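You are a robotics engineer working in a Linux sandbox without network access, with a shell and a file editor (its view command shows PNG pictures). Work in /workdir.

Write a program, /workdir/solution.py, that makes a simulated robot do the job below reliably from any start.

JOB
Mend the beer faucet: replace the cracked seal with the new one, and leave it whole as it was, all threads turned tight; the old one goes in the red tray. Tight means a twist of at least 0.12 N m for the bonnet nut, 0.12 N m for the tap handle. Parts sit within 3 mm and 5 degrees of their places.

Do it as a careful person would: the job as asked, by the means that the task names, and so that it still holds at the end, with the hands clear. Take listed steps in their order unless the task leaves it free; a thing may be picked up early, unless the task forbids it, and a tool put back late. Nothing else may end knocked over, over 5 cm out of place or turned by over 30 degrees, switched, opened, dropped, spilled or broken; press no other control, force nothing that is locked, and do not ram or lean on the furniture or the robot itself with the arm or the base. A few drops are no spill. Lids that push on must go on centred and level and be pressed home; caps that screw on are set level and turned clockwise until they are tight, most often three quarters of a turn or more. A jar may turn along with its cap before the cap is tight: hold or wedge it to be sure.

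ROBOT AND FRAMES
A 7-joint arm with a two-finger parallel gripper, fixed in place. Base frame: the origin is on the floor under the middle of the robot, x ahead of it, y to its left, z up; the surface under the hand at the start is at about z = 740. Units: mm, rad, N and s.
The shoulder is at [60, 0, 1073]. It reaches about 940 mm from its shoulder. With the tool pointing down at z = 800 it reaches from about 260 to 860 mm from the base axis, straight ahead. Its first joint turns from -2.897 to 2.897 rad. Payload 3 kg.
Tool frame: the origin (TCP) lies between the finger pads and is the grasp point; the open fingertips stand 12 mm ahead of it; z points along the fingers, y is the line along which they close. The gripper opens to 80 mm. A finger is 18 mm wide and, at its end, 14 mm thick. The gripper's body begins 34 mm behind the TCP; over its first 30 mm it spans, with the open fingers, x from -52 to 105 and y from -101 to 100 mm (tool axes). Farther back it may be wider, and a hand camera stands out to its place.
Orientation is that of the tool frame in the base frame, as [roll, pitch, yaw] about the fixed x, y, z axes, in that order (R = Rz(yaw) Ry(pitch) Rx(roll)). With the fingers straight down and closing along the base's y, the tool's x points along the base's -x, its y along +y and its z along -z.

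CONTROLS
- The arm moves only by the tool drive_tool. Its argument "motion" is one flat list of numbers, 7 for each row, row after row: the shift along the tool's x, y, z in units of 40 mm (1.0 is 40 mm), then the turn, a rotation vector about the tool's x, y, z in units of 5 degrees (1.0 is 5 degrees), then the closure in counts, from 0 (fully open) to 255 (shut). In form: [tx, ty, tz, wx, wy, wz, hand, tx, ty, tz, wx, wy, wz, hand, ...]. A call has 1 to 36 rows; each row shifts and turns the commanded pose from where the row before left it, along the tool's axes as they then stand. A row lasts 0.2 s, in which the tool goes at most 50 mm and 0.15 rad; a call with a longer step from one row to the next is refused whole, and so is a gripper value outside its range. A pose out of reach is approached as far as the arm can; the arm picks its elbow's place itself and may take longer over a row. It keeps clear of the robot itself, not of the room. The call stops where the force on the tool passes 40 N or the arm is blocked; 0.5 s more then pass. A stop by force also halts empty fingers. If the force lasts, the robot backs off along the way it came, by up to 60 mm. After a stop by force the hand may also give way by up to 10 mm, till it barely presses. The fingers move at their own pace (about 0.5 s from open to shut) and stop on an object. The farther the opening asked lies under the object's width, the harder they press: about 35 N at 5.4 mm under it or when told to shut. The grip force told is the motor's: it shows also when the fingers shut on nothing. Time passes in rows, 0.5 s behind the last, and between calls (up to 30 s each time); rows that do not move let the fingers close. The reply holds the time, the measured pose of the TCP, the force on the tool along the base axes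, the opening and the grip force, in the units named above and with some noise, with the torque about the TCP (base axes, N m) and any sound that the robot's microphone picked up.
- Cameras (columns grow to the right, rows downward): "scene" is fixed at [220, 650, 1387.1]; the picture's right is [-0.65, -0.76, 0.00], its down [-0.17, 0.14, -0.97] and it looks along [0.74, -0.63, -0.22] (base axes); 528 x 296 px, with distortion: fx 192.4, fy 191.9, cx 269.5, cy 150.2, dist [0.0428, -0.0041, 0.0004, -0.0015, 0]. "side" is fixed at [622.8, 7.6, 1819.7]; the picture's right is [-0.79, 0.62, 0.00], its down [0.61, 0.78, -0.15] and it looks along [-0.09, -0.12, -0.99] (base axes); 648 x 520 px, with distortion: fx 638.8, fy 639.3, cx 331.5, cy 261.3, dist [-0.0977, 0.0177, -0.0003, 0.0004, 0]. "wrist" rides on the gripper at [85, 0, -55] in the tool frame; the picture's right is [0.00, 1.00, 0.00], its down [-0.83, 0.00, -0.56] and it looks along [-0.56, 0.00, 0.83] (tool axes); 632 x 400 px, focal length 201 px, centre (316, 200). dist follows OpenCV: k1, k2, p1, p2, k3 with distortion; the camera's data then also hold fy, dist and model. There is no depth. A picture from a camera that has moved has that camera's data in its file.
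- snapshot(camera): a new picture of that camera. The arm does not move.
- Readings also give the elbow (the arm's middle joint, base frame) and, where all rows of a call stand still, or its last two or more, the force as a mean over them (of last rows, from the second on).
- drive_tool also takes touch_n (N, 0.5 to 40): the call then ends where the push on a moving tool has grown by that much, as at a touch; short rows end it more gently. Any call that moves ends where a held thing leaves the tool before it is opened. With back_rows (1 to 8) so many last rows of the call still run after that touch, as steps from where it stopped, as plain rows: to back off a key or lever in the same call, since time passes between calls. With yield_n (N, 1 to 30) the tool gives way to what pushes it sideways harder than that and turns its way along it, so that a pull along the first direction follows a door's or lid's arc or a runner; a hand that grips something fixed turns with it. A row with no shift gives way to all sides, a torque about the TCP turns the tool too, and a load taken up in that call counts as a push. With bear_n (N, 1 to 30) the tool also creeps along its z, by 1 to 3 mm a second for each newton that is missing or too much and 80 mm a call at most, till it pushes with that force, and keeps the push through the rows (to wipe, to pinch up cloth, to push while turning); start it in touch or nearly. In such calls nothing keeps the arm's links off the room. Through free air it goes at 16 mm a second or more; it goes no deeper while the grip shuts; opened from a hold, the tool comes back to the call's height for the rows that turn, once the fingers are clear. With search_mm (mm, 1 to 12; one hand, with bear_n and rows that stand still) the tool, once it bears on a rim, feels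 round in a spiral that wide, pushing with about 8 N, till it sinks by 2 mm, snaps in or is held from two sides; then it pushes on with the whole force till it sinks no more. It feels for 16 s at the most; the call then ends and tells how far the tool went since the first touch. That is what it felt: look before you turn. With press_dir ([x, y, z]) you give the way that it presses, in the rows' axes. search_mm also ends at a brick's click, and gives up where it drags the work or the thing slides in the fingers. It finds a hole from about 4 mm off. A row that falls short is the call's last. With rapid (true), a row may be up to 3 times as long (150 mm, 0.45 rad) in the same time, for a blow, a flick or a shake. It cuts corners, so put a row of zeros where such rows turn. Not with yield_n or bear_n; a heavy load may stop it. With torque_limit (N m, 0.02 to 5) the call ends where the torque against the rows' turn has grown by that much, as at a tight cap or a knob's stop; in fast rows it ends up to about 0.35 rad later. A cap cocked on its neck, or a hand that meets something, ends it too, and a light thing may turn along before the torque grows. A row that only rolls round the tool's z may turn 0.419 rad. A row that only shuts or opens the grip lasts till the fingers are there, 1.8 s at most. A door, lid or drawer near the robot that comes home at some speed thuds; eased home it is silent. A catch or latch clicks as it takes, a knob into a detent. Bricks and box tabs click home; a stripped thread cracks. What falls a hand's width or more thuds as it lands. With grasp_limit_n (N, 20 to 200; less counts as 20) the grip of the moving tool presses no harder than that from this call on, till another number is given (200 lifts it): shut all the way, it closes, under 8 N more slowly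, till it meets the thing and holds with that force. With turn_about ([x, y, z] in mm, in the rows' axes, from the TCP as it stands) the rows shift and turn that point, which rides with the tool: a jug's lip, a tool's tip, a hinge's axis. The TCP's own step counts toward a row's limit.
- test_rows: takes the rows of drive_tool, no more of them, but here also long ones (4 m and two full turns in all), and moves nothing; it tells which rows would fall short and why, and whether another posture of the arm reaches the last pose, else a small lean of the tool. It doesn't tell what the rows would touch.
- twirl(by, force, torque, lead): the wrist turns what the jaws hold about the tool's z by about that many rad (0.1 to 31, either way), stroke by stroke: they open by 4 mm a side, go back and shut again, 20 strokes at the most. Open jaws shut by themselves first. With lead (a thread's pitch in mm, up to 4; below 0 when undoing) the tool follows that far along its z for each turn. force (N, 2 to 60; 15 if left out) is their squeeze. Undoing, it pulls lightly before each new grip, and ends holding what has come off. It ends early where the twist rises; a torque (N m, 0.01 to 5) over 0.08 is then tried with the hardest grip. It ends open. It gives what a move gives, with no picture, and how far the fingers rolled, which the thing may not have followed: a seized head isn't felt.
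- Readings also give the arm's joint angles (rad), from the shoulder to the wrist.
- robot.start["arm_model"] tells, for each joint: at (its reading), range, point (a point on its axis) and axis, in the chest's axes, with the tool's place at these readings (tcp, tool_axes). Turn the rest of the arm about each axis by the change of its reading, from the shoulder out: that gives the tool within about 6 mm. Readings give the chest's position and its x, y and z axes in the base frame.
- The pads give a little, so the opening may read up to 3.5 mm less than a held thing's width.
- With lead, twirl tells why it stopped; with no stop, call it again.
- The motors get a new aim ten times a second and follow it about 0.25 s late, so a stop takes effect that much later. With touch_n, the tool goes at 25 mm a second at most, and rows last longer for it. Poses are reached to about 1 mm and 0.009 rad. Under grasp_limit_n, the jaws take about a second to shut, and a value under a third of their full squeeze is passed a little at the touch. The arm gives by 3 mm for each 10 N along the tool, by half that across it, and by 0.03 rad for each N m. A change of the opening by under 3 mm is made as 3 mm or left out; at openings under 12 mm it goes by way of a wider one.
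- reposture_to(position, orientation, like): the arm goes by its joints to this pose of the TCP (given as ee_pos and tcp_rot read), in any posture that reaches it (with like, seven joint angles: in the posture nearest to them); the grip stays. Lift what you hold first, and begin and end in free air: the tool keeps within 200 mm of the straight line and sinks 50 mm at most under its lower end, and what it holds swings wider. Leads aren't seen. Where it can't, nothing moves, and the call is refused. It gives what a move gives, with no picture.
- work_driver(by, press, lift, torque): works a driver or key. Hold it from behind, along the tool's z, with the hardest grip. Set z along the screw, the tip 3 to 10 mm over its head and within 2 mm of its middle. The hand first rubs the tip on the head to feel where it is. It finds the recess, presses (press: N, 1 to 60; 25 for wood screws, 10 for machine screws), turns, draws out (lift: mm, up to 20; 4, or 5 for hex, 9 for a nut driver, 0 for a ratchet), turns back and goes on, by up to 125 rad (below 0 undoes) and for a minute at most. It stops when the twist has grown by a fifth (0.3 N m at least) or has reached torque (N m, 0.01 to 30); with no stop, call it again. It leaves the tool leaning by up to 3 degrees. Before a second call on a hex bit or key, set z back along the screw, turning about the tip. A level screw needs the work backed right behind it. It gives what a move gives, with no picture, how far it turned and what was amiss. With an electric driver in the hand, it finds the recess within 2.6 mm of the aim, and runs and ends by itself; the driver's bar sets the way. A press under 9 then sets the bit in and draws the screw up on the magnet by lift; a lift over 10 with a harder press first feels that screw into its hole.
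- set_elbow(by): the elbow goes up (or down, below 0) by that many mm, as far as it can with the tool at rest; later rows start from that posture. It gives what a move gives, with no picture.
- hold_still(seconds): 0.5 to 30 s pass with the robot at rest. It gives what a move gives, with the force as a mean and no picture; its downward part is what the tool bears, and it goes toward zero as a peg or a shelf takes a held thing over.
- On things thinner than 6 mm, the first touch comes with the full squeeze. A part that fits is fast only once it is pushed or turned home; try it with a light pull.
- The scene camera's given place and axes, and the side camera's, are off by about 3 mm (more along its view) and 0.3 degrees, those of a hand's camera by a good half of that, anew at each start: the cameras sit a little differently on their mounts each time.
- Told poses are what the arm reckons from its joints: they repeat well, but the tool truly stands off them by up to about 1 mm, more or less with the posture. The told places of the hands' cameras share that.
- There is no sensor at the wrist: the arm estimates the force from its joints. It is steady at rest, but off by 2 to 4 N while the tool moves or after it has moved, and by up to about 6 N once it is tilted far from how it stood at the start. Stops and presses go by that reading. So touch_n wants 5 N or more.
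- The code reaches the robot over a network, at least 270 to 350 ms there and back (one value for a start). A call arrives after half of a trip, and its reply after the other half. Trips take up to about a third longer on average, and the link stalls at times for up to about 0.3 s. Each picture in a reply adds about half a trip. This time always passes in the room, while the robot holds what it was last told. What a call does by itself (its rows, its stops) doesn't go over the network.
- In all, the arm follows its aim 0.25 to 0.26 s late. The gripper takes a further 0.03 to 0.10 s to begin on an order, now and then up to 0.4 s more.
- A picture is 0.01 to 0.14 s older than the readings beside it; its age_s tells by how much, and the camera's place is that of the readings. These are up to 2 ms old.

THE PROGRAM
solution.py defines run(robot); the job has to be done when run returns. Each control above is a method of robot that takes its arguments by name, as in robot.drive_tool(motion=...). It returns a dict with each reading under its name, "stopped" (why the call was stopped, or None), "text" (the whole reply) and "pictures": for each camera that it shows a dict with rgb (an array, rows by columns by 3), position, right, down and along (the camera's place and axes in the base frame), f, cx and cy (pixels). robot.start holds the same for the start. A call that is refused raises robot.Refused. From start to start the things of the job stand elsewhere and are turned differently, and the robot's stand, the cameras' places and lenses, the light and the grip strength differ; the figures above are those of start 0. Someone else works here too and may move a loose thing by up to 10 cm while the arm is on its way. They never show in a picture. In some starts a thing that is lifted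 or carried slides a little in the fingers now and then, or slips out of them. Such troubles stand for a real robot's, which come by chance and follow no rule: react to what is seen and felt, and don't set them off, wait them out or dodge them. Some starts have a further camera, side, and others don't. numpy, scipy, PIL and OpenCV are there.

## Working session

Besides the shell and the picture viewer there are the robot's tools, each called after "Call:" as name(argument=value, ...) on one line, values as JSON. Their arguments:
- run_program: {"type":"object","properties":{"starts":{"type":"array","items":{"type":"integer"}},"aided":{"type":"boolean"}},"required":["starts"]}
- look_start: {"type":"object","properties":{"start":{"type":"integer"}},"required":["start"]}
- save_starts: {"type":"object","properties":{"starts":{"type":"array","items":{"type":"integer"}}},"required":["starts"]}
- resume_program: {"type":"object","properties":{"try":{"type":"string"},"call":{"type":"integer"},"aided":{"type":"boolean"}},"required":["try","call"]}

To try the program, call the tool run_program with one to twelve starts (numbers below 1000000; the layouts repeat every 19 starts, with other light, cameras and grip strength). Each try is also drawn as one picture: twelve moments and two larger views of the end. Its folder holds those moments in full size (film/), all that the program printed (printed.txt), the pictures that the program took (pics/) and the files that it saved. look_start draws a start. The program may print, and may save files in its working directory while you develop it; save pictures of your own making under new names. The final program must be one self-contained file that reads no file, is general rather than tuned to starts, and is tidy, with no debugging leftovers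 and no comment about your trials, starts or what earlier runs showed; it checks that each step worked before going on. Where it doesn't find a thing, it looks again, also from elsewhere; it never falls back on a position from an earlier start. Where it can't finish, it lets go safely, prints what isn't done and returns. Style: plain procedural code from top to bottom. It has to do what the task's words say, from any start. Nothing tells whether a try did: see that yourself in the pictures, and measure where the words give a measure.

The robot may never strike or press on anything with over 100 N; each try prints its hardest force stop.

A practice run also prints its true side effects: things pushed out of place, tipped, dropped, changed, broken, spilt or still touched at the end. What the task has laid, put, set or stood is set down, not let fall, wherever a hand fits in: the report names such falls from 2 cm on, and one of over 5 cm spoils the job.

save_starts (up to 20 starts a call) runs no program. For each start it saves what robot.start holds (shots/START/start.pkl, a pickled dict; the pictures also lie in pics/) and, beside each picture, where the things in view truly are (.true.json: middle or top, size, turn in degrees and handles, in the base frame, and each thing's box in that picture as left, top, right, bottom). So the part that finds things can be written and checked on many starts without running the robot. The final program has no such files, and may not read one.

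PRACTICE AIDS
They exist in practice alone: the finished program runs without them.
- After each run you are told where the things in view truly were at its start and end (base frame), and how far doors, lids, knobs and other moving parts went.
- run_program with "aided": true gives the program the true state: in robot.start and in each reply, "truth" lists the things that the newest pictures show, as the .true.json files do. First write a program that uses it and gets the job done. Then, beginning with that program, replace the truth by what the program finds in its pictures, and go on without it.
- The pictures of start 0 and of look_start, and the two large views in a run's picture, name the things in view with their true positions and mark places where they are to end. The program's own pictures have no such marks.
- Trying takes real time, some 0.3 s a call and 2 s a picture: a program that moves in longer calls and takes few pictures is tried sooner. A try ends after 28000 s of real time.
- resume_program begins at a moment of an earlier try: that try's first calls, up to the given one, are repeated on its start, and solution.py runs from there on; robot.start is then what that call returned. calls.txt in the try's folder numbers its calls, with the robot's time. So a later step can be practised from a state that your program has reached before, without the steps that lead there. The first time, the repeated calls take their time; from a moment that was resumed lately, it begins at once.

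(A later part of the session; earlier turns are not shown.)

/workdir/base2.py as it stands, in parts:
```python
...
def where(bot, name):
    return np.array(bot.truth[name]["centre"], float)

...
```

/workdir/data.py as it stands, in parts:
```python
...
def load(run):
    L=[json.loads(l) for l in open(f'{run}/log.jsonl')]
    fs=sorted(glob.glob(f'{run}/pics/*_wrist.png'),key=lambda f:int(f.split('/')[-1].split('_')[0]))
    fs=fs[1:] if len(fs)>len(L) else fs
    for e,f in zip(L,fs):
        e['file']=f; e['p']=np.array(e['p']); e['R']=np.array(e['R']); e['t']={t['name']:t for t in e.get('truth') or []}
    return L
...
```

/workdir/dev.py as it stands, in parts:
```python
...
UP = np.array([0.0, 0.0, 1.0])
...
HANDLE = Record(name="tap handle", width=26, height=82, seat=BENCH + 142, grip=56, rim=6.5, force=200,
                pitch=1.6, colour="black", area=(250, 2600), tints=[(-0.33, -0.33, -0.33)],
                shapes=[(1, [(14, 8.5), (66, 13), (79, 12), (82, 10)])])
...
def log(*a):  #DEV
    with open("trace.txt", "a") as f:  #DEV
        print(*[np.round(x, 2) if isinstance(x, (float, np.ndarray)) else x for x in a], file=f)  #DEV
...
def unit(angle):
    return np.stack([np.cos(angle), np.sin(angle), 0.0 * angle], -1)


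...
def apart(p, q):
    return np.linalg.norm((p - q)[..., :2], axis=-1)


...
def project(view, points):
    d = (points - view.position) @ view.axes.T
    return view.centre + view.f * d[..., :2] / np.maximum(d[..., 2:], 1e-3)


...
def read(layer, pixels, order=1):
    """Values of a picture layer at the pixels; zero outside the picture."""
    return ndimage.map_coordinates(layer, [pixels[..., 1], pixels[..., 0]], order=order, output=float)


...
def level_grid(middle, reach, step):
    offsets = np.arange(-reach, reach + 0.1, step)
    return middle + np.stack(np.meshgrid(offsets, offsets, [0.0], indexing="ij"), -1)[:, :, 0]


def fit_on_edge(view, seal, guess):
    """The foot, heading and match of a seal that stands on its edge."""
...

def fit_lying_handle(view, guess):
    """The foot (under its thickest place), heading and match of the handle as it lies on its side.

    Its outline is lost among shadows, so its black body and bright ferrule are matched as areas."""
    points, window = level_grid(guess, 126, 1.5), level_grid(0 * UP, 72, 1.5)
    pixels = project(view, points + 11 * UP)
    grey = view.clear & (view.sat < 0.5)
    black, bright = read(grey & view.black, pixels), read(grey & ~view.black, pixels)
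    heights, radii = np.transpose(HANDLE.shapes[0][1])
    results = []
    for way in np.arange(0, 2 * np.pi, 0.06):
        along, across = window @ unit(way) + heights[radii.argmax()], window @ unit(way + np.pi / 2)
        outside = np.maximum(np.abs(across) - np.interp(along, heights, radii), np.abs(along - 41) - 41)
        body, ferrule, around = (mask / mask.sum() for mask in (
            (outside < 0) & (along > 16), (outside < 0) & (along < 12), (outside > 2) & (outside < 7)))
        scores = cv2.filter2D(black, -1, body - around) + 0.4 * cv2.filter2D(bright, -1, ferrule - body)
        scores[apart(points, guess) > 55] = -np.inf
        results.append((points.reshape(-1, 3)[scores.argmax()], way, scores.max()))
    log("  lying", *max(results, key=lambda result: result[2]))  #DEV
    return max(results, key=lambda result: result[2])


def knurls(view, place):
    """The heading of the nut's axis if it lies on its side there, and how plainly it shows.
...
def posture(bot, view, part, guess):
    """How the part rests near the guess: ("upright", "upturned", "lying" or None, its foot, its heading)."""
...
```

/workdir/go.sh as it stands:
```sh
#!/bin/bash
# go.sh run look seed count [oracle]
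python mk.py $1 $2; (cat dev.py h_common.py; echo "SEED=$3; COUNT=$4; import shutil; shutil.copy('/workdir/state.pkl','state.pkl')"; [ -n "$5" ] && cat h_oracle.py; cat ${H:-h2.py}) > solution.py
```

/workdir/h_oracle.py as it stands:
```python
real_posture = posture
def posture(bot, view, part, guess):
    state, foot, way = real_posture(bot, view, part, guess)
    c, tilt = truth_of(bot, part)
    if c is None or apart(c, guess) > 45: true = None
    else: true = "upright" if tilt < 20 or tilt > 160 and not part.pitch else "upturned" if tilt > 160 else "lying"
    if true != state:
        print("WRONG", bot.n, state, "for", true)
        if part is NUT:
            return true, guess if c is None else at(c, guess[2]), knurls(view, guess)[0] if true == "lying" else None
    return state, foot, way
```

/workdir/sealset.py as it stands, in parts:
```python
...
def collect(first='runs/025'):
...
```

```bash
cd /workdir && sed -n 900,1240p dev.py
```

```text
    for _ in range(5):
        options = list(islice(free_places(bot, bot.held, poses), 150))
        for place, head in options:
            if any(apart(place, looked_at) < 25 for looked_at in seen):
                log("  spot", place, head - bearing(place))  #DEV
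                return place, head
        seen.append(options[0][0] if options else bot.axis + 170 * unit(bot.front + 2 + 0.6 * len(seen)))
        look_down_on(bot, seen[-1], "spot")
    raise Trouble(f"there is no room for the {bot.held.name}")


def park(bot):
    """Stands the held part on a free stretch of the bench."""
    part = bot.held
    place, head = choose_place(bot, [(part.grip, bot.lean), (part.grip, 0.0)])
    set_down(bot, place, head)
    rise(bot, place[2] + part.height + HOVER, 15)
    look(bot, "set")  #DEV


def swing(part, top_ahead):
    """The hand's poses (height, lean) in which it grips a fallen part and lets go of it turned up.

    The handle is swung all the way; a short part falls the rest of the way by itself."""
    grip = part.width / 2 + 7
    angle = np.pi / 2 if part is HANDLE else FORWARD - BACKWARD
    first, second = (BACKWARD, BACKWARD + angle) if top_ahead else (FORWARD, FORWARD - angle)
    return [(grip, first), (max(0.8 * part.height, grip), second)]


def move_into_open(bot, part, place, way):
    """Lays a fallen part where there is room to tip it over."""
    grip = part.width / 2 + 4
    head, bot.lean, offset = hand_pose(bot, part, place, grip, way)
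    top_ahead = way is None or np.cos(head - way) > 0
    R, goal = facing(head, bot.lean), place + offset + grip * UP
    bot.opening = part.width + 16
    move(bot, at(goal - 200 * R[:, 2], bot.p[2]), R)
    bot.bumps.append((place, head))
    approach(bot, goal - 16 * R[:, 2], R)
    if move(bot, goal, step=2, touch_n=7):
        move(bot, bot.p + UP)
    grasp(bot, part, slack=11)
    bot.bumps.pop()
    bot.in_hand = bot.R.T @ (place - bot.p)
    move(bot, bot.p + 25 * UP - 40 * at(R[:, 2], 0), step=10)
    place, head = choose_place(bot, [(grip, bot.lean)] + swing(part, top_ahead))
    set_down(bot, place, head)
    bot.way = head if top_ahead else head + np.pi
    look(bot, "laid")  #DEV


def tip_over(bot, part, place, way):
    """Turns a fallen part a quarter turn toward upright, or first moves it to where that can be done.

    way is the heading from its foot to its top, or None if it is upside down."""
    rate = gauge(bot, part)
    ahead = bearing(place) + TURNS if way is None else np.array([way])
    choices = [(rating, head, swing(part, top_ahead)) for top_ahead, headings in ((True, ahead), (False, ahead + np.pi))
               for rating, head in zip(rate(place, headings, swing(part, top_ahead)), headings)]
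    rating, head, ((grip, first), (height, second)) = max(choices)
    log("  swing", rating, wrap(head - bearing(place), 0.9), first)  #DEV
    if rating < 8 or np.ptp(levels_round(bot, place, part, 26)) or room(~bot.bench)[cell_of(place)] < 55:
        move_into_open(bot, part, place, way)
        return
    bot.opening = part.width + 24
    move(bot, at(place, bot.p[2]), facing(head))
    bot.bumps.append((place, head))
    approach(bot, place + 90 * UP, facing(head))
    approach(bot, place + (grip + 25) * UP, facing(head, first))
    approach(bot, place + grip * UP, facing(head, first))
    grasp(bot, part)
    bot.bumps.pop()
    look(bot, "leaned")  #DEV
    rise(bot, place[2] + height + 20)
    move(bot, bot.p, facing(head, second))
    look(bot, "swung")  #DEV
    lower(bot, place[2] + grip - 12)
    jaws(bot, part.width + 24)
    look(bot, "tipped")  #DEV
    bot.way = head + np.pi * (second < first)


def tray_middle(bot):
    """The middle of the red tray's floor as the ground map has it, or None."""
    tray = convex(largest(ndimage.binary_closing((bot.ground == TRAY) & bot.bench)))
    return at(CELLS[tray].mean(0), BENCH + LEVELS[TRAY]) if 75 ** 2 < tray.sum() * CELL ** 2 < 150 ** 2 else None


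def find_tray(bot):
    middle = tray_middle(bot)
    for turn in (np.pi, -2.0, 2.0, np.pi, -1.6, 1.6):
        place = bot.axis + 220 * unit(bot.front + turn) if middle is None else middle
        look_down_on(bot, place, "tray")
        middle = tray_middle(bot)
        if middle is not None and apart(middle, place) < 25:
            return middle
    raise Trouble("the red tray was not found")


# ---------------------------------------------------------------- work on the faucet

def shift_axis(bot, point, share=1.0):
    """Moves the faucet's reckoned place toward a point, along the line in which the fingers close."""
    line = at(bot.R[:, 1], 0)
    bot.axis = bot.axis + share * line * ((point - bot.axis) @ line)


def sight_handle(bot):
    """Measures the faucet's place anew by the handle, and tells whether the handle is on it."""
    bot.opening = 80
    transit(bot, at(bot.axis, HANDLE.seat + HANDLE.height + HOVER), facing(bot.front))
    found, match = fit(look(bot, "handle"), HANDLE, at(bot.axis, HANDLE.seat))
    if match > 0.6:
        shift_axis(bot, found)      # only sideways, since a handle that sits high seems shifted along the view
    return match > 0.35


def feel_top(bot, part, force=6):
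    """The height of the part's top on the faucet, by the fingertips; None if it is not there."""
    if not (part is HANDLE and sight_handle(bot)):
        sight_stem(bot)
        if part is HANDLE:
            return None
    top = part.seat + part.height + TIP
    bot.opening = 13
    settle(bot, at(bot.axis, max(top + 19, STEM_TOP + TIP + 4)), facing(bot.front))
    lower(bot, top + 4, 8, 3)
    if not lower(bot, top - 4, force, 0.8):
        return None
    height = bot.p[2] - TIP
    move(bot, at(bot.axis, bot.p[2] + 6))
    say("top", part.name, height - part.seat - part.height)  #DEV
    return height


def unscrew(bot, part, top):
    """Turns the part left, stroke by stroke, until it follows a lift. Gives how high it came."""
    for _ in range(18):
        jaws(bot, part.width + 16)
        drive(bot, roll_rows(bot, ROLL_RIGHT))
        settle(bot, at(bot.axis, top - part.height + part.grip), facing(heading(bot.R)))
        grasp(bot, part)
        start = bot.roll
        drive(bot, roll_rows(bot, ROLL_LEFT))
        top += part.pitch * (start - bot.roll) / (2 * np.pi)
        before = bot.p[2]
        drive(bot, [row(bot, (0, 0, -2))] * 2)
        log("  stroke", top, "rise", bot.p[2] - before)  #DEV
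        if bot.p[2] - before > 2.0:
            return top
        drive(bot, [row(bot, (0, 0, 4))])
    raise Trouble(f"the {part.name} does not come off")


def screw(bot, part, travel):
    """Turns the part right, stroke by stroke, until the torque stops two strokes in a row."""
    stopped_before = False
    while travel > -3 * part.pitch:
        jaws(bot, part.width + 14)
        drive(bot, roll_rows(bot, ROLL_LEFT))
        move(bot, at(bot.axis, part.seat + part.grip + max(travel, 0)), facing(heading(bot.R)))
        grasp(bot, part)
        shift_axis(bot, bot.p, 0.5)     # the closing fingers draw the hand to where the part is
        drive(bot, [row(bot, (0, 0, 1))])
        start = bot.roll
        stopped = drive(bot, roll_rows(bot, ROLL_RIGHT), torque_limit=0.3 if travel > -0.5 else 0.24)
        travel -= part.pitch * max(bot.roll - start, 0.3) / (2 * np.pi)
        log("  stroke", travel, stopped)  #DEV
        if stopped and stopped_before and bot.roll - start < 0.8:
            say("tight", part.name, travel)  #DEV
            return
        stopped_before = stopped
    raise Trouble(f"the {part.name} does not turn tight")


def take_off(bot, part, top):
    """Frees the part whose top was felt at that height, and lifts it off the stem."""
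    bot.tops.setdefault(part.seat, top)
    if part.pitch:
        bot.travel.setdefault(part.name, unscrew(bot, part, top) - bot.tops[part.seat])
    else:
        jaws(bot, part.width + 18)
        settle(bot, at(bot.axis, max(top - part.height, part.seat) + part.grip), facing(bot.front))
        grasp(bot, part)
    bot.in_hand, bot.lean = part.grip * UP, 0.0
    rise(bot, carry_height(part), 7)


def slide_on(bot, part):
    """Lowers the held part over the stem as far as it goes without turning."""
    R = facing(bearing(bot.axis) if bot.lean else bot.front, bot.lean)
    over = at(bot.axis, STEM_TOP) - R @ bot.in_hand
    depth = STEM_TOP - part.seat - bot.travel.get(part.name, 0)
    move(bot, at(bot.p - 80 * at(bot.R[:, 2], 0), carry_height(part)))
    transit(bot, at(over, carry_height(part)), R)
    look(bot, "over stem")  #DEV
    for _ in range(3):
        if not lower(bot, over[2] + 9, 8, 3):
            settle(bot, over + 9 * UP, R)
            for searches in range(2):
                touched = lower(bot, over[2] - depth - 7, 7)
                say("slide", part.name, bot.p[2] - over[2] + depth, touched)  #DEV
                if touched and bot.p[2] < over[2] - depth + 0.38 * depth + 1:
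                    return
                if not touched or searches or bot.p[2] > over[2] + 4:
                    break
                drive(bot, [row(bot)] * 10, bear_n=8, search_mm=5, press_dir=list(-bot.R[2]))
                if apart(bot.p, over) > 5.5:
                    break       # it has sunk beside the stem
        # It may have slid down in the fingers: setting its rim on the stem's top tells how far.
        rise(bot, max(bot.p[2] + depth, over[2]) + 5, 7)
        move(bot, at(over + part.rim * unit(heading(R)), bot.p[2]))
        if lower(bot, over[2] - 5, 6):
            say("slid", part.name, bot.p[2] - over[2])  #DEV
            over[2] = bot.p[2]
            bot.in_hand = R.T @ (at(bot.axis, STEM_TOP) - over)
        rise(bot, over[2] + 12, 7)
        move(bot, at(over, bot.p[2]))
    raise Trouble(f"the {part.name} does not go onto the stem")


# ---------------------------------------------------------------- the job

def remove(bot, part):
    top = feel_top(bot, part)
    if top is not None:
        take_off(bot, part, top)
        if part.pitch:
            park(bot)
    elif part.seat not in bot.tops:
        raise Trouble(f"the {part.name} was not felt on the faucet")
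    elif part.pitch:
        hover_over(bot, part)       # it has slipped out on the way, so see that it stands on the bench


def lay_in_tray(bot, part):
    if bot.held is None:
        pick(bot, part)
    middle = find_tray(bot)
    set_down(bot, middle, hand_pose(bot, part, middle, part.grip, leans=[bot.lean])[0])
    rise(bot, BENCH + 110)
    if fit(look(bot, "in tray"), part, middle, 25)[1] < 0.6:
        raise Trouble(f"the {part.name} was not seen in the tray")


def put_on(bot, part):
    top = feel_top(bot, part)
    if top is None:
        pick(bot, part)
        slide_on(bot, part)
        del bot.places[part.name]
    if part.pitch:
        screw(bot, part, bot.travel[part.name] if top is None else top - bot.tops[part.seat])
    jaws(bot, part.width + 18)
    top = feel_top(bot, part)
    if top is not None and top > bot.tops[part.seat] + 1.5 and not part.pitch:
        feel_top(bot, part, force=20)
        top = feel_top(bot, part)
    if top is None:
        raise Trouble(f"the {part.name} is not on the faucet")
    if top > bot.tops[part.seat] + 1.5:
        take_off(bot, part, top)
        raise Trouble(f"the {part.name} did not go all the way home")


def clear_hand(bot):
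    """Empties the hand and takes it up: a loose part is stood on the bench, a fast one let go."""
    if bot.in_hand is not None:
        rise(bot, carry_height(bot.held), 10)
        park(bot)
    elif bot.p[2] < HIGH:
        jaws(bot, min(bot.width + 16, 80))
    withdraw(bot, HIGH)


def stand_back(bot):
    if bot.held:
        clear_hand(bot)
    rise(bot, HIGH + 60)


def attempt(bot, words, step, arguments):
    """Tries a step up to five times, with the hand cleared after each failure."""
    for failures in range(6):
        try:
            if failures:
                clear_hand(bot)
            if failures < 5:
                step(bot, *arguments)
                return True
        except (Trouble, bot.robot.Refused) as trouble:
            print(f"Trying to {words}: {trouble}.")
            log("## TROUBLE", trouble)  #DEV
    return False


def new_bot(robot):
    """What the program knows and has measured so far."""
    return Record(
        robot=robot,
        n=0,  #DEV
        opening=80,             # the opening asked of the fingers
        held=None,              # the part between them
        in_hand=None,           # its foot in the tool's axes, if it is loose
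        lean=0.0,               # the hand's lean in which it is upright
        lens=np.zeros(3),       # the error of the wrist camera's told place, in the tool's axes
        bench_colour=None,
        places={},              # where each loose part was last seen or left
        tops={},                # the height of each part's top on the whole faucet, by its seat
        travel={},              # how far each thread had to be undone
        bumps=[],               # places and headings at which the hand has failed
        way=0.0)                # the heading toward which a part was last tipped


def run(robot):
    bot = new_bot(robot)
    note(bot, robot.start)
    steps = [("find the faucet", find_faucet, ()),
             ("take off the tap handle", remove, (HANDLE,)),
             ("take off the bonnet nut", remove, (NUT,)),
             ("take off the cracked seal", remove, (OLD_SEAL,)),
             ("lay the cracked seal in the red tray", lay_in_tray, (OLD_SEAL,)),
             ("fit the new seal", put_on, (NEW_SEAL,)),
             ("screw the bonnet nut tight", put_on, (NUT,)),
             ("screw the tap handle tight", put_on, (HANDLE,))]
    undone = []
    for number, (words, step, arguments) in enumerate(steps):
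        if not attempt(bot, words, step, arguments):
            undone.append(words)
            if step is not lay_in_tray:
                undone += [later for later, _, _ in steps[number + 1:]]
                break
    attempt(bot, "take the hand clear", stand_back, ())
    look(bot, "done")  #DEV
    print("Not done: " + "; ".join(undone) if undone else "The faucet is mended.")
```

```bash
cd /workdir && cat ev17.py && grep -n "def fit_lying" -A32 dev_v6.py && grep -n "def on_its_side" -A22 dev_v6.py
```

```text
# lying handle: posture() on stored hover views
import glob,re,sys,pickle,os,numpy as np,data,dev,cv2
from dev import *
dev.log=lambda *a:None
def cases():
    if os.path.exists('lyh.pkl') and len(sys.argv)<2: return pickle.load(open('lyh.pkl','rb'))
    from ev9 import state
    C=[];seen=set()
    for r in sorted(glob.glob('runs/0[2-9]*')):
        if not os.path.exists(r+'/log.jsonl'): continue
        L=data.load(r); T=open(r+'/trace.txt').read()
        E=[e for e in L if e['tag']=='hover' and 'tap handle' in e['t'] and e['t']['tap handle']['tilt']>60 and 'file' in e]
        if not E: continue
        try: bot,L,V=state(r)
        except Exception as ex: print(r,repr(ex)); continue
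        for e in E:
            c=np.array(e['t']['tap handle']['centre']); key=(r[-3:],*c)
            g=e['p']+HOVER*e['R'][:,2]-82*UP
            if key in seen or apart(g,c)>45 or not 735<g[2]<756: continue
            seen.add(key); C.append((r[5:],e['n'],V(e),at(g,740+6*round((g[2]-740)/6)),c))
    pickle.dump(C,open('lyh.pkl','wb')); return C
if __name__=='__main__':
    ims=[]
    for r,n,v,g,c in cases():
        st,foot,way=posture(Record(way=0),v,HANDLE,g)
        err=apart(foot-25*unit(way),c) if way is not None else -1
        print(r[:3],n,st,round(fit_lying_handle(v,g)[2],2),'err',np.round(err,1),'BAD' if st!='lying' or err>7 else '')
        im=v.rgb[...,::-1].astype(np.uint8).copy()
        if way is not None:
            for p in project(v,foot+outline(v,Record(height=13,way=way,shapes=[(1,[(h-66,r) for h,r in HANDLE.shapes[0][1]])]),foot)[0]): im[int(np.clip(p[1]+.5,0,399)),int(np.clip(p[0]+.5,0,631))]=(0,0,255)
        u,w=project(v,c).astype(int); ims.append(cv2.getRectSubPix(im,(170,170),(float(u),float(w))))
    ims+=[ims[0]*0]*(-len(ims)%8); cv2.imwrite('v/a.png',np.vstack([np.hstack(ims[i:i+8]) for i in range(0,len(ims),8)]))
384:def fit_lying(view, part, guess):
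385-    """The foot, heading and match of a part that lies on its side."""
386-    way = 0.0
387-    for spread in (np.arange(0, np.pi, 0.17), np.linspace(-0.16, 0.16, 9)):
388-        fits = [(*fit(view, on_its_side(part, one), guess, 12 + part.height / 2), one)
389-                for one in np.append(way + spread, way + spread + np.pi)]
390-        foot, match, way = max(fits, key=lambda result: result[1])
391-    return foot, way, match
392-
393-
394-def knurls(view, place):
395-    """The heading of the nut's axis if it lies on its side there, and how plainly it shows.
396-
397-    Its outline is lost in what it mirrors, but its knurls show as stripes along its axis."""
398-    offsets = np.arange(-24, 24.1, 0.6)
399-    points = place + np.stack(np.meshgrid(offsets, offsets, [NUT.width - 3], indexing="ij"), -1)[:, :, 0]
400-    patch = np.log(read(view.rgb.mean(2), project(view, points)) + 30)
401-    slopes = np.gradient(patch - ndimage.gaussian_filter(patch, 3))
402-    doubled = (slopes[0] + 1j * slopes[1]) ** 2
403-    stripes = np.average(doubled / (np.abs(doubled) + 0.004), weights=np.exp(-apart(points, place) ** 2 / 100))
404-    log("  knurls", np.angle(stripes) / 2 + np.pi / 2, np.abs(stripes))  #DEV
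405-    return np.angle(stripes) / 2 + np.pi / 2, np.abs(stripes)
406-
407-
408-def round_about(view, layer, centre, distance):
409-    """Values of a picture layer along a level circle."""
410-    return read(layer, project(view, centre + distance * unit(np.linspace(0, 2 * np.pi, 48))))
411-
412-
413-def cell_of(points):
414-    index = np.round((points - CELLS[0, 0])[..., :2] / CELL).astype(int)
415-    return tuple(np.moveaxis(np.clip(index, 0, np.array(CELLS.shape[:2]) - 1), -1, 0))
416-
377:def on_its_side(part, way):
378-    """The part as it lies with its top toward a heading; its foot is then under its thickest place."""
379-    middle, tilt = (65, 1.51) if part is HANDLE else (part.height / 2, np.pi / 2)
380-    return Record(name=part.name, height=part.width / 2, tints=part.tints, way=way, tilt=tilt,
381-                  shapes=[(1, [(height - middle, r) for height, r in part.shapes[0][1]])])
382-
383-
384-def fit_lying(view, part, guess):
385-    """The foot, heading and match of a part that lies on its side."""
386-    way = 0.0
387-    for spread in (np.arange(0, np.pi, 0.17), np.linspace(-0.16, 0.16, 9)):
388-        fits = [(*fit(view, on_its_side(part, one), guess, 12 + part.height / 2), one)
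389-                for one in np.append(way + spread, way + spread + np.pi)]
390-        foot, match, way = max(fits, key=lambda result: result[1])
391-    return foot, way, match
392-
393-
394-def knurls(view, place):
395-    """The heading of the nut's axis if it lies on its side there, and how plainly it shows.
396-
397-    Its outline is lost in what it mirrors, but its knurls show as stripes along its axis."""
398-    offsets = np.arange(-24, 24.1, 0.6)
399-    points = place + np.stack(np.meshgrid(offsets, offsets, [NUT.width - 3], indexing="ij"), -1)[:, :, 0]
```

```bash
cd /workdir && time python3 ev17.py
```

```text
025 43 lying 1.19 err 1.7 
026 32 lying 0.8 err 20.6 BAD
027 72 lying 1.07 err 1.3 
034 5 lying 0.8 err 2.0 
034 9 lying 1.11 err 15.1 BAD
034 37 lying 0.81 err 1.5 
034 41 lying 1.07 err 15.9 BAD
047 71 lying 1.05 err 16.2 BAD
048 4 lying 1.05 err 3.8 
048 8 lying 1.2 err 4.7 
048 21 lying 1.18 err 6.4 
048 25 lying 1.16 err 2.2 
048 38 lying 1.23 err 1.7 
048 42 lying 1.27 err 2.1 
048 54 lying 1.16 err 4.8 
048 58 lying 1.12 err 2.4 
050 3 lying 1.1 err 26.6 BAD
050 7 lying 0.87 err 2.0 
051 3 lying 1.2 err 28.4 BAD
051 7 lying 1.1 err 3.5 
051 18 lying 1.03 err 5.3 
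051 22 lying 1.09 err 2.9 
051 34 lying 1.05 err 19.6 BAD
051 38 lying 1.2 err 5.3 
051 44 lying 1.19 err 4.3 
051 55 lying 1.21 err 27.5 BAD
051 59 lying 1.14 err 2.4 
051 70 lying 1.18 err 4.9 
051 74 lying 1.14 err 3.3 
051 85 lying 1.14 err 21.1 BAD
051 89 lying 1.14 err 2.8 
052 5 lying 0.85 err 5.4 
real	0m40.651s
user	0m40.270s
sys	0m0.408s
```

View /workdir/v/a.png

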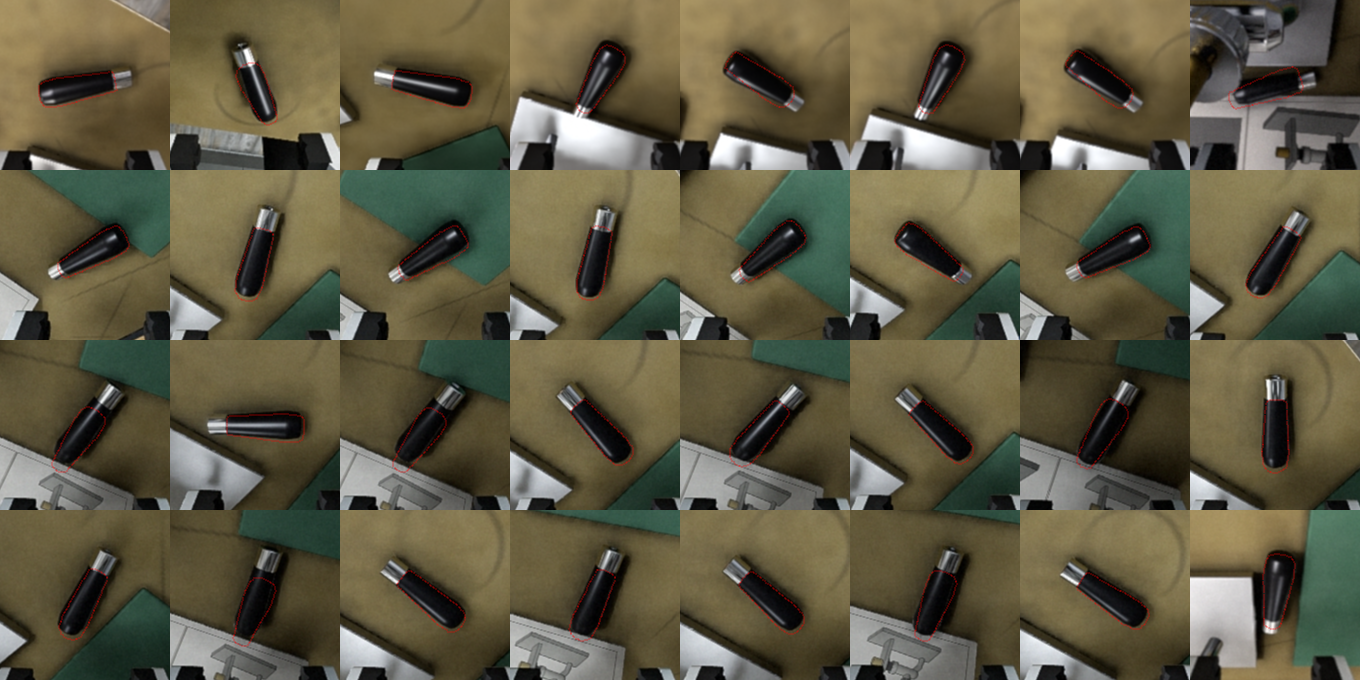

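```bash
cd /workdir && python3 - <<'E'
s=open('dev.py').read()
old=s[s.index("        body, ferrule, around = (mask / mask.sum()"):s.index("        scores[apart(points, guess) > 55]")]
new='''        body, ferrule = (middle / middle.sum() - border / border.sum() for middle, border in (
            ((outside < 0) & stretch, (np.abs(outside - 4.5) < 2.5) & stretch) for stretch in (along > 16, along < 12)))
        scores = cv2.filter2D(black, -1, body) + 0.5 * cv2.filter2D(bright, -1, ferrule)
'''
s=s.replace(old,new)
open('dev.py','w').write(s)
s=open('ev17.py').read()
s=s.replace("'err',np.round(err,1),","'err',np.round(err,1),np.round(g[2]),np.round(c[2]),np.round(((foot-25*unit(way)-c)@np.array([unit(way),unit(way+1.57)]).T),1),")
open('ev17.py','w').write(s)
E
python3 ev17.py
```

```text
025 43 lying 0.95 err 2.9 740.0 752.0 [0.9 2.8] 
026 32 lying 0.8 err 22.1 740.0 752.0 [-22.1   1. ] BAD
027 72 lying 0.76 err 1.3 740.0 752.0 [-0.9 -0.9] 
034 5 lying 0.73 err 0.5 740.0 752.0 [ 0.2 -0.5] 
034 9 lying 0.93 err 3.7 740.0 751.0 [-3.6 -0.7] 
034 37 lying 0.6 err 5.3 740.0 752.0 [-5.2 -1. ] 
034 41 lying 0.89 err 4.4 740.0 751.0 [-4.2 -1.4] 
047 71 lying 1.02 err 4.9 752.0 752.0 [ 2.5 -4.2] 
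048 4 lying 0.72 err 3.8 740.0 755.0 [-2.4 -2.9] 
048 8 lying 0.95 err 4.7 740.0 752.0 [4.5 1.2] 
048 21 lying 0.78 err 6.4 740.0 757.0 [-4.1 -4.9] 
048 25 lying 0.88 err 5.4 740.0 751.0 [5.4 0.2] 
048 38 lying 0.83 err 1.7 746.0 757.0 [-1.1 -1.3] 
048 42 lying 0.92 err 2.1 740.0 751.0 [-2.   0.6] 
048 54 lying 0.74 err 4.8 740.0 757.0 [-3.  -3.7] 
048 58 lying 0.83 err 2.7 740.0 752.0 [2.3 1.5] 
050 3 lying 0.93 err 2.1 740.0 752.0 [0.5 2. ] 
050 7 lying 0.62 err 0.8 740.0 752.0 [-0.1 -0.7] 
051 3 lying 1.06 err 3.3 740.0 754.0 [2.2 2.4] 
051 7 lying 0.81 err 3.8 740.0 752.0 [ 3.7 -1.1] 
051 18 lying 0.84 err 3.8 740.0 752.0 [3.8 0.1] 
051 22 lying 0.79 err 2.9 740.0 751.0 [2.9 0.1] 
051 34 lying 0.93 err 3.2 740.0 752.0 [2.6 1.9] 
051 38 lying 0.96 err 5.3 740.0 752.0 [5.2 0.8] 
051 44 lying 0.97 err 4.3 740.0 752.0 [3.9 1.9] 
051 55 lying 1.04 err 1.9 740.0 752.0 [1.4 1.3] 
051 59 lying 0.81 err 2.4 740.0 752.0 [ 2.4 -0.1] 
051 70 lying 0.99 err 4.9 740.0 752.0 [4.8 1.1] 
051 74 lying 0.81 err 3.7 740.0 752.0 [ 3.2 -1.9] 
051 85 lying 0.93 err 4.3 740.0 752.0 [4.  1.4] 
051 89 lying 0.84 err 4.4 740.0 752.0 [ 4.2 -1.4] 
052 5 lying 0.76 err 3.3 740.0 752.0 [-3.3 -0.4] 
```

View /workdir/v/a.png

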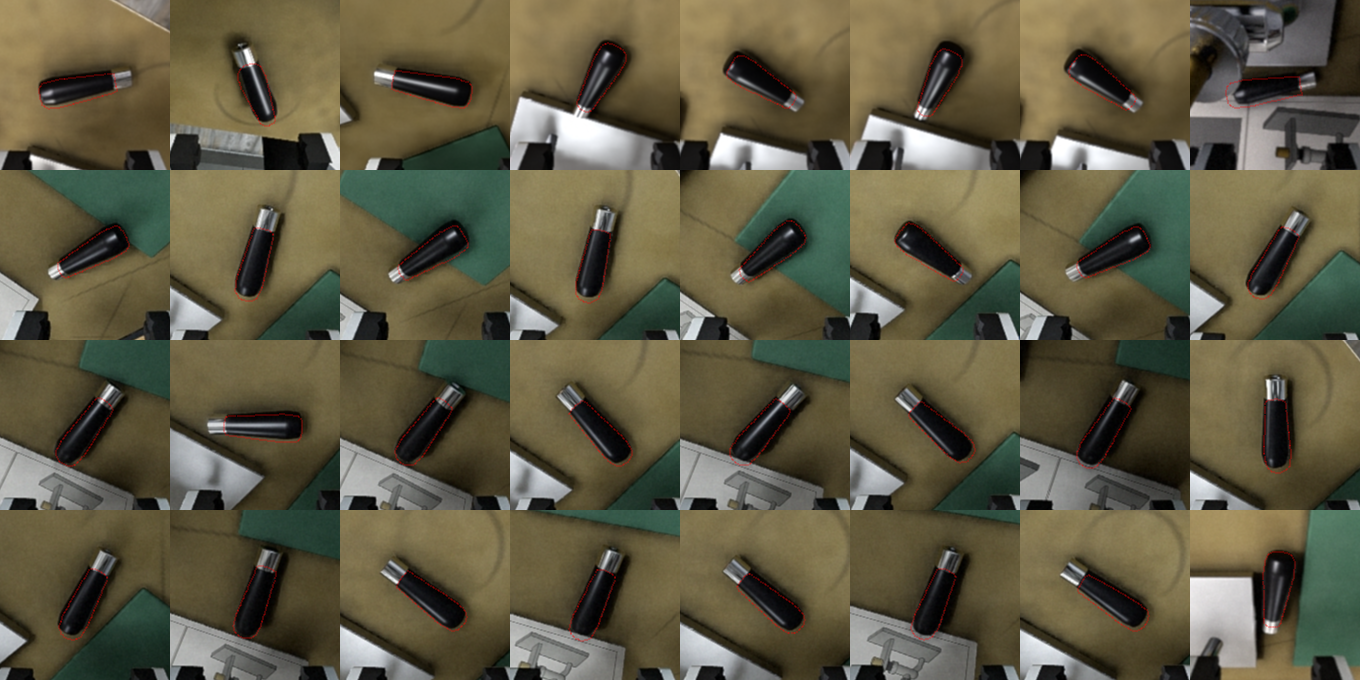

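```bash
cd /workdir && python3 - <<'E'
import pickle,numpy as np,cv2,dev
from dev import *
C=pickle.load(open('lyh.pkl','rb'))
ims=[]
for i in (1,5,17,3,8,10,2,31):
    r,n,v,g,c=C[i]
    P=level_grid(g,70,0.5); px=project(v,P+11*UP)
    rgb=np.stack([read(v.rgb[...,k],px) for k in (2,1,0)],-1)
    grey=v.clear&(v.sat<0.5)
    m=np.stack([read(grey&v.black,px),read(v.black,px)*.5,read(grey&~v.black,px)],-1)*255
    ims.append(np.vstack([rgb,m]).astype(np.uint8))
cv2.imwrite('v/a.png',cv2.resize(np.hstack(ims),None,fx=.7,fy=.7,interpolation=cv2.INTER_AREA))
E
```

```text
(no output)
```

View /workdir/v/a.png

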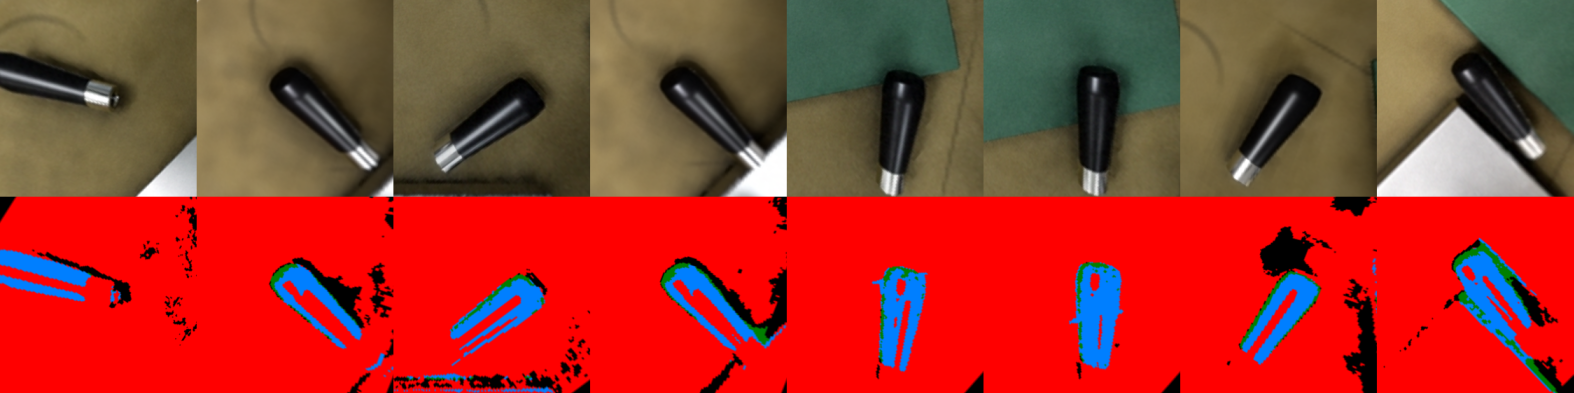

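```bash
cd /workdir && python3 - <<'E'
s=open('dev.py').read()
old=s[s.index("def fit_lying_handle"):s.index("def knurls")]
new='''def fit_lying_handle(view, guess):
    """The foot (under its thickest place), heading and match of the handle as it lies on its side.

    Its outline is lost among shadows, so its black body and chrome ferrule are matched as areas."""
    points, window = level_grid(guess, 135, 1.5), level_grid(0 * UP, 72, 1.5)
    pixels = project(view, points + 11 * UP)
    black = ndimage.grey_closing(read(view.black & view.clear & (view.sat < 0.6), pixels), 5)
    chrome = read(view.chrome & view.clear, pixels) * (1 - black)
    heights, radii = np.transpose(HANDLE.shapes[0][1])
    results = []
    for way in np.arange(0, 2 * np.pi, 0.06):
        along, across = window @ unit(way) + heights[radii.argmax()], window @ unit(way + np.pi / 2)
        outside = np.maximum(np.abs(across) - np.interp(along, heights, radii), np.abs(along - 41) - 41)
        scores = np.where(apart(points - 25 * unit(way), guess) < 55, 0, -np.inf)
        for layer, stretch in ((black, along > 16), (0.5 * chrome, along < 12)):
            inner, border = stretch & (outside < 0), stretch & (outside > 2) & (outside < 7)
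            scores += cv2.filter2D(layer, -1, inner / inner.sum() - border / border.sum())
        results.append((points.reshape(-1, 3)[scores.argmax()], way, scores.max()))
    log("  lying", *max(results, key=lambda result: result[2]))  #DEV
    return max(results, key=lambda result: result[2])


'''
s=s.replace(old,new)
open('dev.py','w').write(s)
E
python3 ev17.py
```

```text
025 43 lying 1.36 err 1.7 740.0 752.0 [1.  1.3] 
026 32 lying 1.27 err 5.1 740.0 752.0 [ 4.9 -1.3] 
027 72 lying 1.38 err 3.0 740.0 752.0 [-3.  -0.6] 
034 5 lying 0.88 err 0.5 740.0 752.0 [ 0.2 -0.5] 
034 9 lying 1.28 err 3.2 740.0 751.0 [-2.9 -1.4] 
034 37 lying 0.98 err 1.5 740.0 752.0 [-0.9 -1.1] 
034 41 lying 1.28 err 3.3 740.0 751.0 [-1.9 -2.6] 
047 71 lying 1.04 err 6.1 752.0 752.0 [ 2.2 -5.7] 
048 4 lying 1.28 err 3.8 740.0 755.0 [-2.4 -2.9] 
048 8 lying 1.36 err 3.8 740.0 752.0 [3.2 1.9] 
048 21 lying 1.16 err 5.4 740.0 757.0 [-4.4 -3.1] 
048 25 lying 1.32 err 2.2 740.0 751.0 [2.1 0.6] 
048 38 lying 1.29 err 1.7 746.0 757.0 [-1.1 -1.3] 
048 42 lying 1.44 err 3.6 740.0 751.0 [-3.5  0.7] 
048 54 lying 1.14 err 5.9 740.0 757.0 [-4.5 -3.9] 
048 58 lying 1.39 err 2.4 740.0 752.0 [1.7 1.7] 
050 3 lying 1.15 err 2.2 740.0 752.0 [-0.9  2. ] 
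050 7 lying 1.25 err 2.6 740.0 752.0 [-2.6 -0.4] 
051 3 lying 1.04 err 3.3 740.0 754.0 [2.2 2.4] 
051 7 lying 1.32 err 2.0 740.0 752.0 [2.  0.2] 
051 18 lying 1.13 err 1.0 740.0 752.0 [0.5 0.9] 
051 22 lying 1.27 err 1.4 740.0 751.0 [1.4 0.1] 
051 34 lying 0.79 err 1.2 740.0 752.0 [1.1 0.5] 
051 38 lying 1.3 err 2.4 740.0 752.0 [2.  1.3] 
051 44 lying 1.2 err 1.8 740.0 752.0 [0.5 1.8] 
051 55 lying 0.95 err 1.4 740.0 752.0 [0.3 1.4] 
051 59 lying 1.29 err 0.9 740.0 752.0 [ 0.9 -0.2] 
051 70 lying 1.06 err 3.5 740.0 752.0 [3.3 1.1] 
051 74 lying 1.29 err 1.7 740.0 752.0 [ 1.6 -0.5] 
051 85 lying 0.86 err 4.3 740.0 752.0 [4.  1.4] 
051 89 lying 1.33 err 1.3 740.0 752.0 [1.3 0.2] 
052 5 lying 0.88 err 6.1 740.0 752.0 [-4.1 -4.4] 
```

View /workdir/v/a.png

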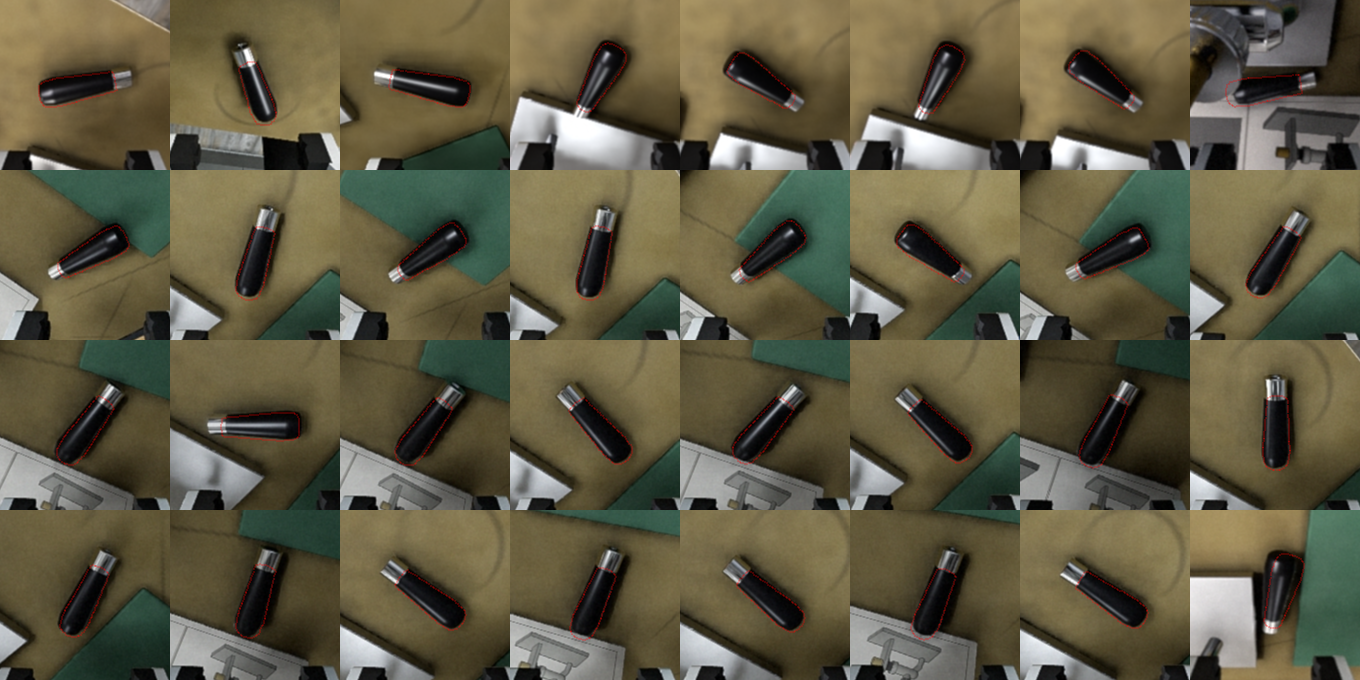

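```bash
cd /workdir && cat ev11.py; echo ------; cat ev12.py; echo ------; cat sealset.py; echo -----; cat h2.py; echo ----; cat h4.py; echo ---; cat h_common.py; cat mk.py
```

```text
from nutset import *
B={}
for r,n,tilt,v,g,c,h in collect():
    m=[]; dev.log=lambda *a:m.append(round(float(a[-1]),3))
    st,foot,way=posture(Record(way=0),v,NUT,g)
    true='upright' if tilt<20 else 'upturned' if tilt>160 else 'lying'
    B.setdefault(true,[]).append(m[-1])
    if st!=true or apart(foot,c)>1.6: print(r,n,true,st,round(apart(foot,c),1),m)
for k in B: print(k,sorted(B[k]))
------
# colour share inside the fitted silhouette at hover views
from ev9 import *
for r,part in (('runs/038_start228',OLD_SEAL),('runs/039_start237',OLD_SEAL),('runs/035_start228',OLD_SEAL),('runs/034_start242',HANDLE),('runs/033_start237',NUT)):
    bot,L,V=state(r); bot.way=0; seen=set()
    for e in L:
        if e['tag']!='hover': continue
        key=tuple(np.round(e['p']/8))
        if key in seen: continue
        seen.add(key); v=V(e); g=at(e['p']+HOVER*e['R'][:,2],np.round((e['p'][2]-HOVER-part.height-740)/6)*6+740)
        st,foot,way=posture(bot,v,part,g)
        t=e['t'].get(part.name); true=t and apart(np.array(t['centre']),g)<45 and t['tilt']
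        mid=foot+(part.height if st in('upright','upturned') else part.width/2)*UP
        px=project(v,mid)+np.stack(np.meshgrid(*[np.linspace(-1,1,9)]*2),-1)*0.3*part.width*v.f/((mid-v.position)@v.axes[2])
        print(r[5:],e['n'],true,st,'share %.2f'%read(getattr(v,part.colour),px,0).mean(),'red %.2f'%read(v.red,px,0).mean(),np.median(read(v.hue,px,0)).round(),np.median(read(v.sat,px,0)).round(2),np.round(bot.bench_colour,2))
------
import glob, os, numpy as np, data, dev
from dev import *
dev.log=lambda *a:None
def collect(first='runs/025'):
    for r in sorted(glob.glob('runs/0[2-9]*')):
        if not os.path.exists(r+'/log.jsonl') or r<first: continue
        L=data.load(r); seen=set()
        for e in L:
          for P in (NEW_SEAL,OLD_SEAL):
            if e['tag']!='hover' or P.name not in e['t'] or 'file' not in e: continue
            t=e['t'][P.name]; c=np.array(t['centre'])
            z=740 if c[2]-(4 if t['tilt']<20 or t['tilt']>160 else 9)<743 else 746
            g=at(e['p']+HOVER*e['R'][:,2],z)
            if c[2]>800 or abs(e['p'][2]-740-8-HOVER)>10 or apart(g,c)>15: continue
            key=tuple(np.round(e['p']/8))+(round(heading(e['R'])*3),)
            if key in seen: continue
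            seen.add(key)
            bot=Record(R=e['R'],lens=np.array(e['lens']),width=e['w'],held=None,bench_colour=(41,0.47))
            yield r[5:],e['n'],P,t['tilt'],describe(bot,data.pic(e)),g,c
if __name__=='__main__':
    for r,n,P,tilt,v,g,c in collect():
        f0,m0=fit(v,P,g,14)
        if m0<0.65: f0,m0=fit(v,top_edge(P),g,14)
        sh=lambda r:read(v.rgb.mean(2),project(v,f0+8*UP+r*unit(np.arange(0,6.28,0.2))))
        H=Record(name='h',height=8,tints=[(0.33,0.33,0.33)],shapes=[(-1,[(8,4.7)])]); f1,m1=fit(v,H,f0,1.0)
        print(f"{r:13s}{n:3d} {P.name[:3]} tilt {tilt:3d} m {m0:.2f} err {apart(f0,c):3.1f} ratio {sh(2.5).mean()/np.median(sh(7)):.2f} hole {m1:.2f} {apart(f0,f1):.1f}")
-----
def run(robot):
    bot = resume(robot); part = bot.held; rng = np.random.default_rng(SEED)
    for k in range(COUNT):
        if k or bot.width < 50: drop(bot, rng)
        else: bot.held, bot.in_hand, bot.opening = None, None, 60; bot.places[part.name] = at(bot.p, BENCH)
        look_down_on(bot, bot.axis - 100 * unit(bot.front), "check")
        c, tilt = truth_of(bot, part)
        fr = lambda b: np.round([(b - bot.axis) @ unit(bot.front), (b - bot.axis) @ unit(bot.front + np.pi / 2), b[2]])
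        print("  lies at", c is not None and fr(c), tilt)
        if not attempt(bot, "pick", lambda bot, part: pick(bot, part), (part,)):
            print("GAVE UP"); return
        look(bot, "check"); c, tilt = truth_of(bot, part)
        print("  in hand", np.round(bot.R.T @ (c - part.height / 2 * UP - bot.p) - bot.in_hand, 1), tilt, "lean", bot.lean)
----
def run(robot):
    bot = resume(robot); part = bot.held; rng = np.random.default_rng(SEED)
    F = unit(bot.front); Lf = unit(bot.front + np.pi / 2)
    fr = lambda b: np.round([(b - bot.axis) @ F, (b - bot.axis) @ Lf, b[2]])
    for k in range(COUNT):
        rise(bot, carry_height(part))
        p = at(bot.axis + rng.uniform(25, 55) * F + rng.uniform(140, 260) * Lf, carry_height(part))
        transit(bot, p, facing(bot.front))
        head = bot.front + rng.uniform(-0.6, 0.6)
        with suppress(Trouble): move(bot, at(p, BENCH + part.grip + 60), facing(bot.front, -rng.uniform(0.3, 0.4)))
        bot.held, bot.in_hand, bot.opening = None, None, 60
        with suppress(Trouble): drive(bot, [row(bot, [-rng.uniform(2, 6), rng.normal(0, 2), -3], rng.normal(0, 0.03, 3))] * 3)
        bot.places[part.name] = at(bot.p, BENCH)
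        withdraw(bot, HIGH)
        bot.robot.hold_still(seconds=5)
        look_down_on(bot, p - 60 * F, "check")
        c, tilt = truth_of(bot, part)
        print("DROP", fr(p), "lies at", c is not None and fr(c), tilt)
        if not attempt(bot, "pick", lambda bot, part: pick(bot, part), (part,)):
            print("GAVE UP"); return
        look(bot, "check"); c, tilt = truth_of(bot, part)
        print("  in hand", np.round(bot.R.T @ (c - part.height / 2 * UP - bot.p) - bot.in_hand, 1), tilt, "lean", bot.lean)
---


import pickle
PARTS = {p.name: p for p in (HANDLE, NUT, OLD_SEAL, NEW_SEAL)}
def resume(robot):
    S = pickle.load(open("/workdir/state.pkl", "rb"))
    bot = new_bot(robot)
    bot.__dict__.update(S)
    note(bot, robot.start)
    bot.lean = 0.0
    if bot.held:
        bot.held = PARTS[bot.held]; bot.opening = 0; bot.held_width = bot.width; bot.in_hand = bot.held.grip * UP
    return bot
def truth_of(bot, part):
    t = [t for t in bot.truth or [] if t["name"] == part.name]
    return (np.array(t[0]["centre"]), t[0]["tilt"]) if t else (None, None)
def drop(bot, rng, low=False):
    part = bot.held
    rise(bot, carry_height(part))
    F = unit(bot.front); Lf = unit(bot.front + np.pi / 2)
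    place, _ = choose_place(bot, [(part.grip, 0.0)])
    s = rng.uniform(0.3, 1.0)
    p = at(bot.axis + s * (place - bot.axis), carry_height(part))
    transit(bot, p, facing(bearing(p) + rng.uniform(-0.5, 0.5)))
    if s > 0.75:
        move(bot, at(p, rng.uniform(BENCH + part.grip + 60, p[2])))
    bot.held, bot.in_hand, bot.opening = None, None, 60
    drive(bot, [row(bot, rng.normal(0, 2, 3) * [1, 1, 0], rng.normal(0, 0.03, 3))] * 3)
    bot.places[part.name] = at(bot.p, BENCH)
    print("DROP from", np.round(bot.p - bot.axis))
    rise(bot, HIGH)
# mk.py run look_number : pickles the program's state at that look, prints the call number
import sys,pickle,re
from ev6 import *
r,n='runs/'+sys.argv[1],int(sys.argv[2])
bot,L,V=replay(r,n); e=L[n-1]
T=open(r+'/trace.txt').read()
T0=T[:T.index(f'LOOK {n} ')]
S=dict(ground=bot.ground,surveyed=bot.surveyed,bench=bot.bench,bench_colour=bot.bench_colour,front=bot.front,lens=np.array(e['lens']),held=e['held'])
S['axis']=at([x['p'] for x in L[:n] if x['tag'] in('stem','handle')][-1],0)
S['places']={}
for x in L[:n]:
    for k,t in x['t'].items():
        if k in('new seal','cracked seal','bonnet nut','tap handle'):
            S['places'].pop(k,None)
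            if t['centre'][2]<800: S['places'][k]=at(t['centre'],740)
tops=[float(x) for x in re.findall(r'## top .* (\S+)',T)[:3]]
S['tops']={p.seat:p.seat+p.height+t for p,t in zip((HANDLE,NUT,OLD_SEAL),tops)}
S['travel']={HANDLE.name:5.0,NUT.name:8.3}
pickle.dump(S,open('state.pkl','wb')); print(e['tag'],e['held'],'CALL',[l for l in open(r+'/calls.txt') if 'snapshot' in l][n-1].strip(),S['places'])
```

```bash
cd /workdir && cat > ev18.py <<'E'
from sealset import *
for r,n,P,tilt,v,g,c in collect():
    if 20<tilt<160:
        st,foot,way=posture(Record(way=0),v,P,g)
        print(r,n,P.name,tilt,st,round(apart(foot,c),1),round(fit_on_edge(v,P,g)[2],2))
E
time python3 ev18.py; rm -f trace.txt; ./go.sh 047_start400 13 11 6
```

```text
036_start228 4 cracked seal 90 lying 1.2 0.54
036_start228 15 cracked seal 90 lying 1.1 0.48
036_start228 25 cracked seal 90 None 1.4 0.44
036_start228 35 cracked seal 90 None 1.4 0.44
037_start228 3 cracked seal 90 None 1.2 0.44
037_start228 25 cracked seal 90 lying 1.4 0.48
037_start228 29 cracked seal 90 None 1.4 0.42
038_start228 3 cracked seal 90 lying 1.7 0.53
038_start228 5 cracked seal 90 lying 1.0 0.66
038_start228 7 cracked seal 90 lying 2.2 0.67
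038_start228 9 cracked seal 90 None 0.9 0.44
040_start3 6 new seal 90 lying 0.3 0.9
041_start3 6 new seal 90 lying 0.3 0.98
spot tap handle CALL 96 145.9 s snapshot {'new seal': array([129., 460., 740.])}
real	0m33.321s
user	0m32.342s
sys	0m0.282s
```

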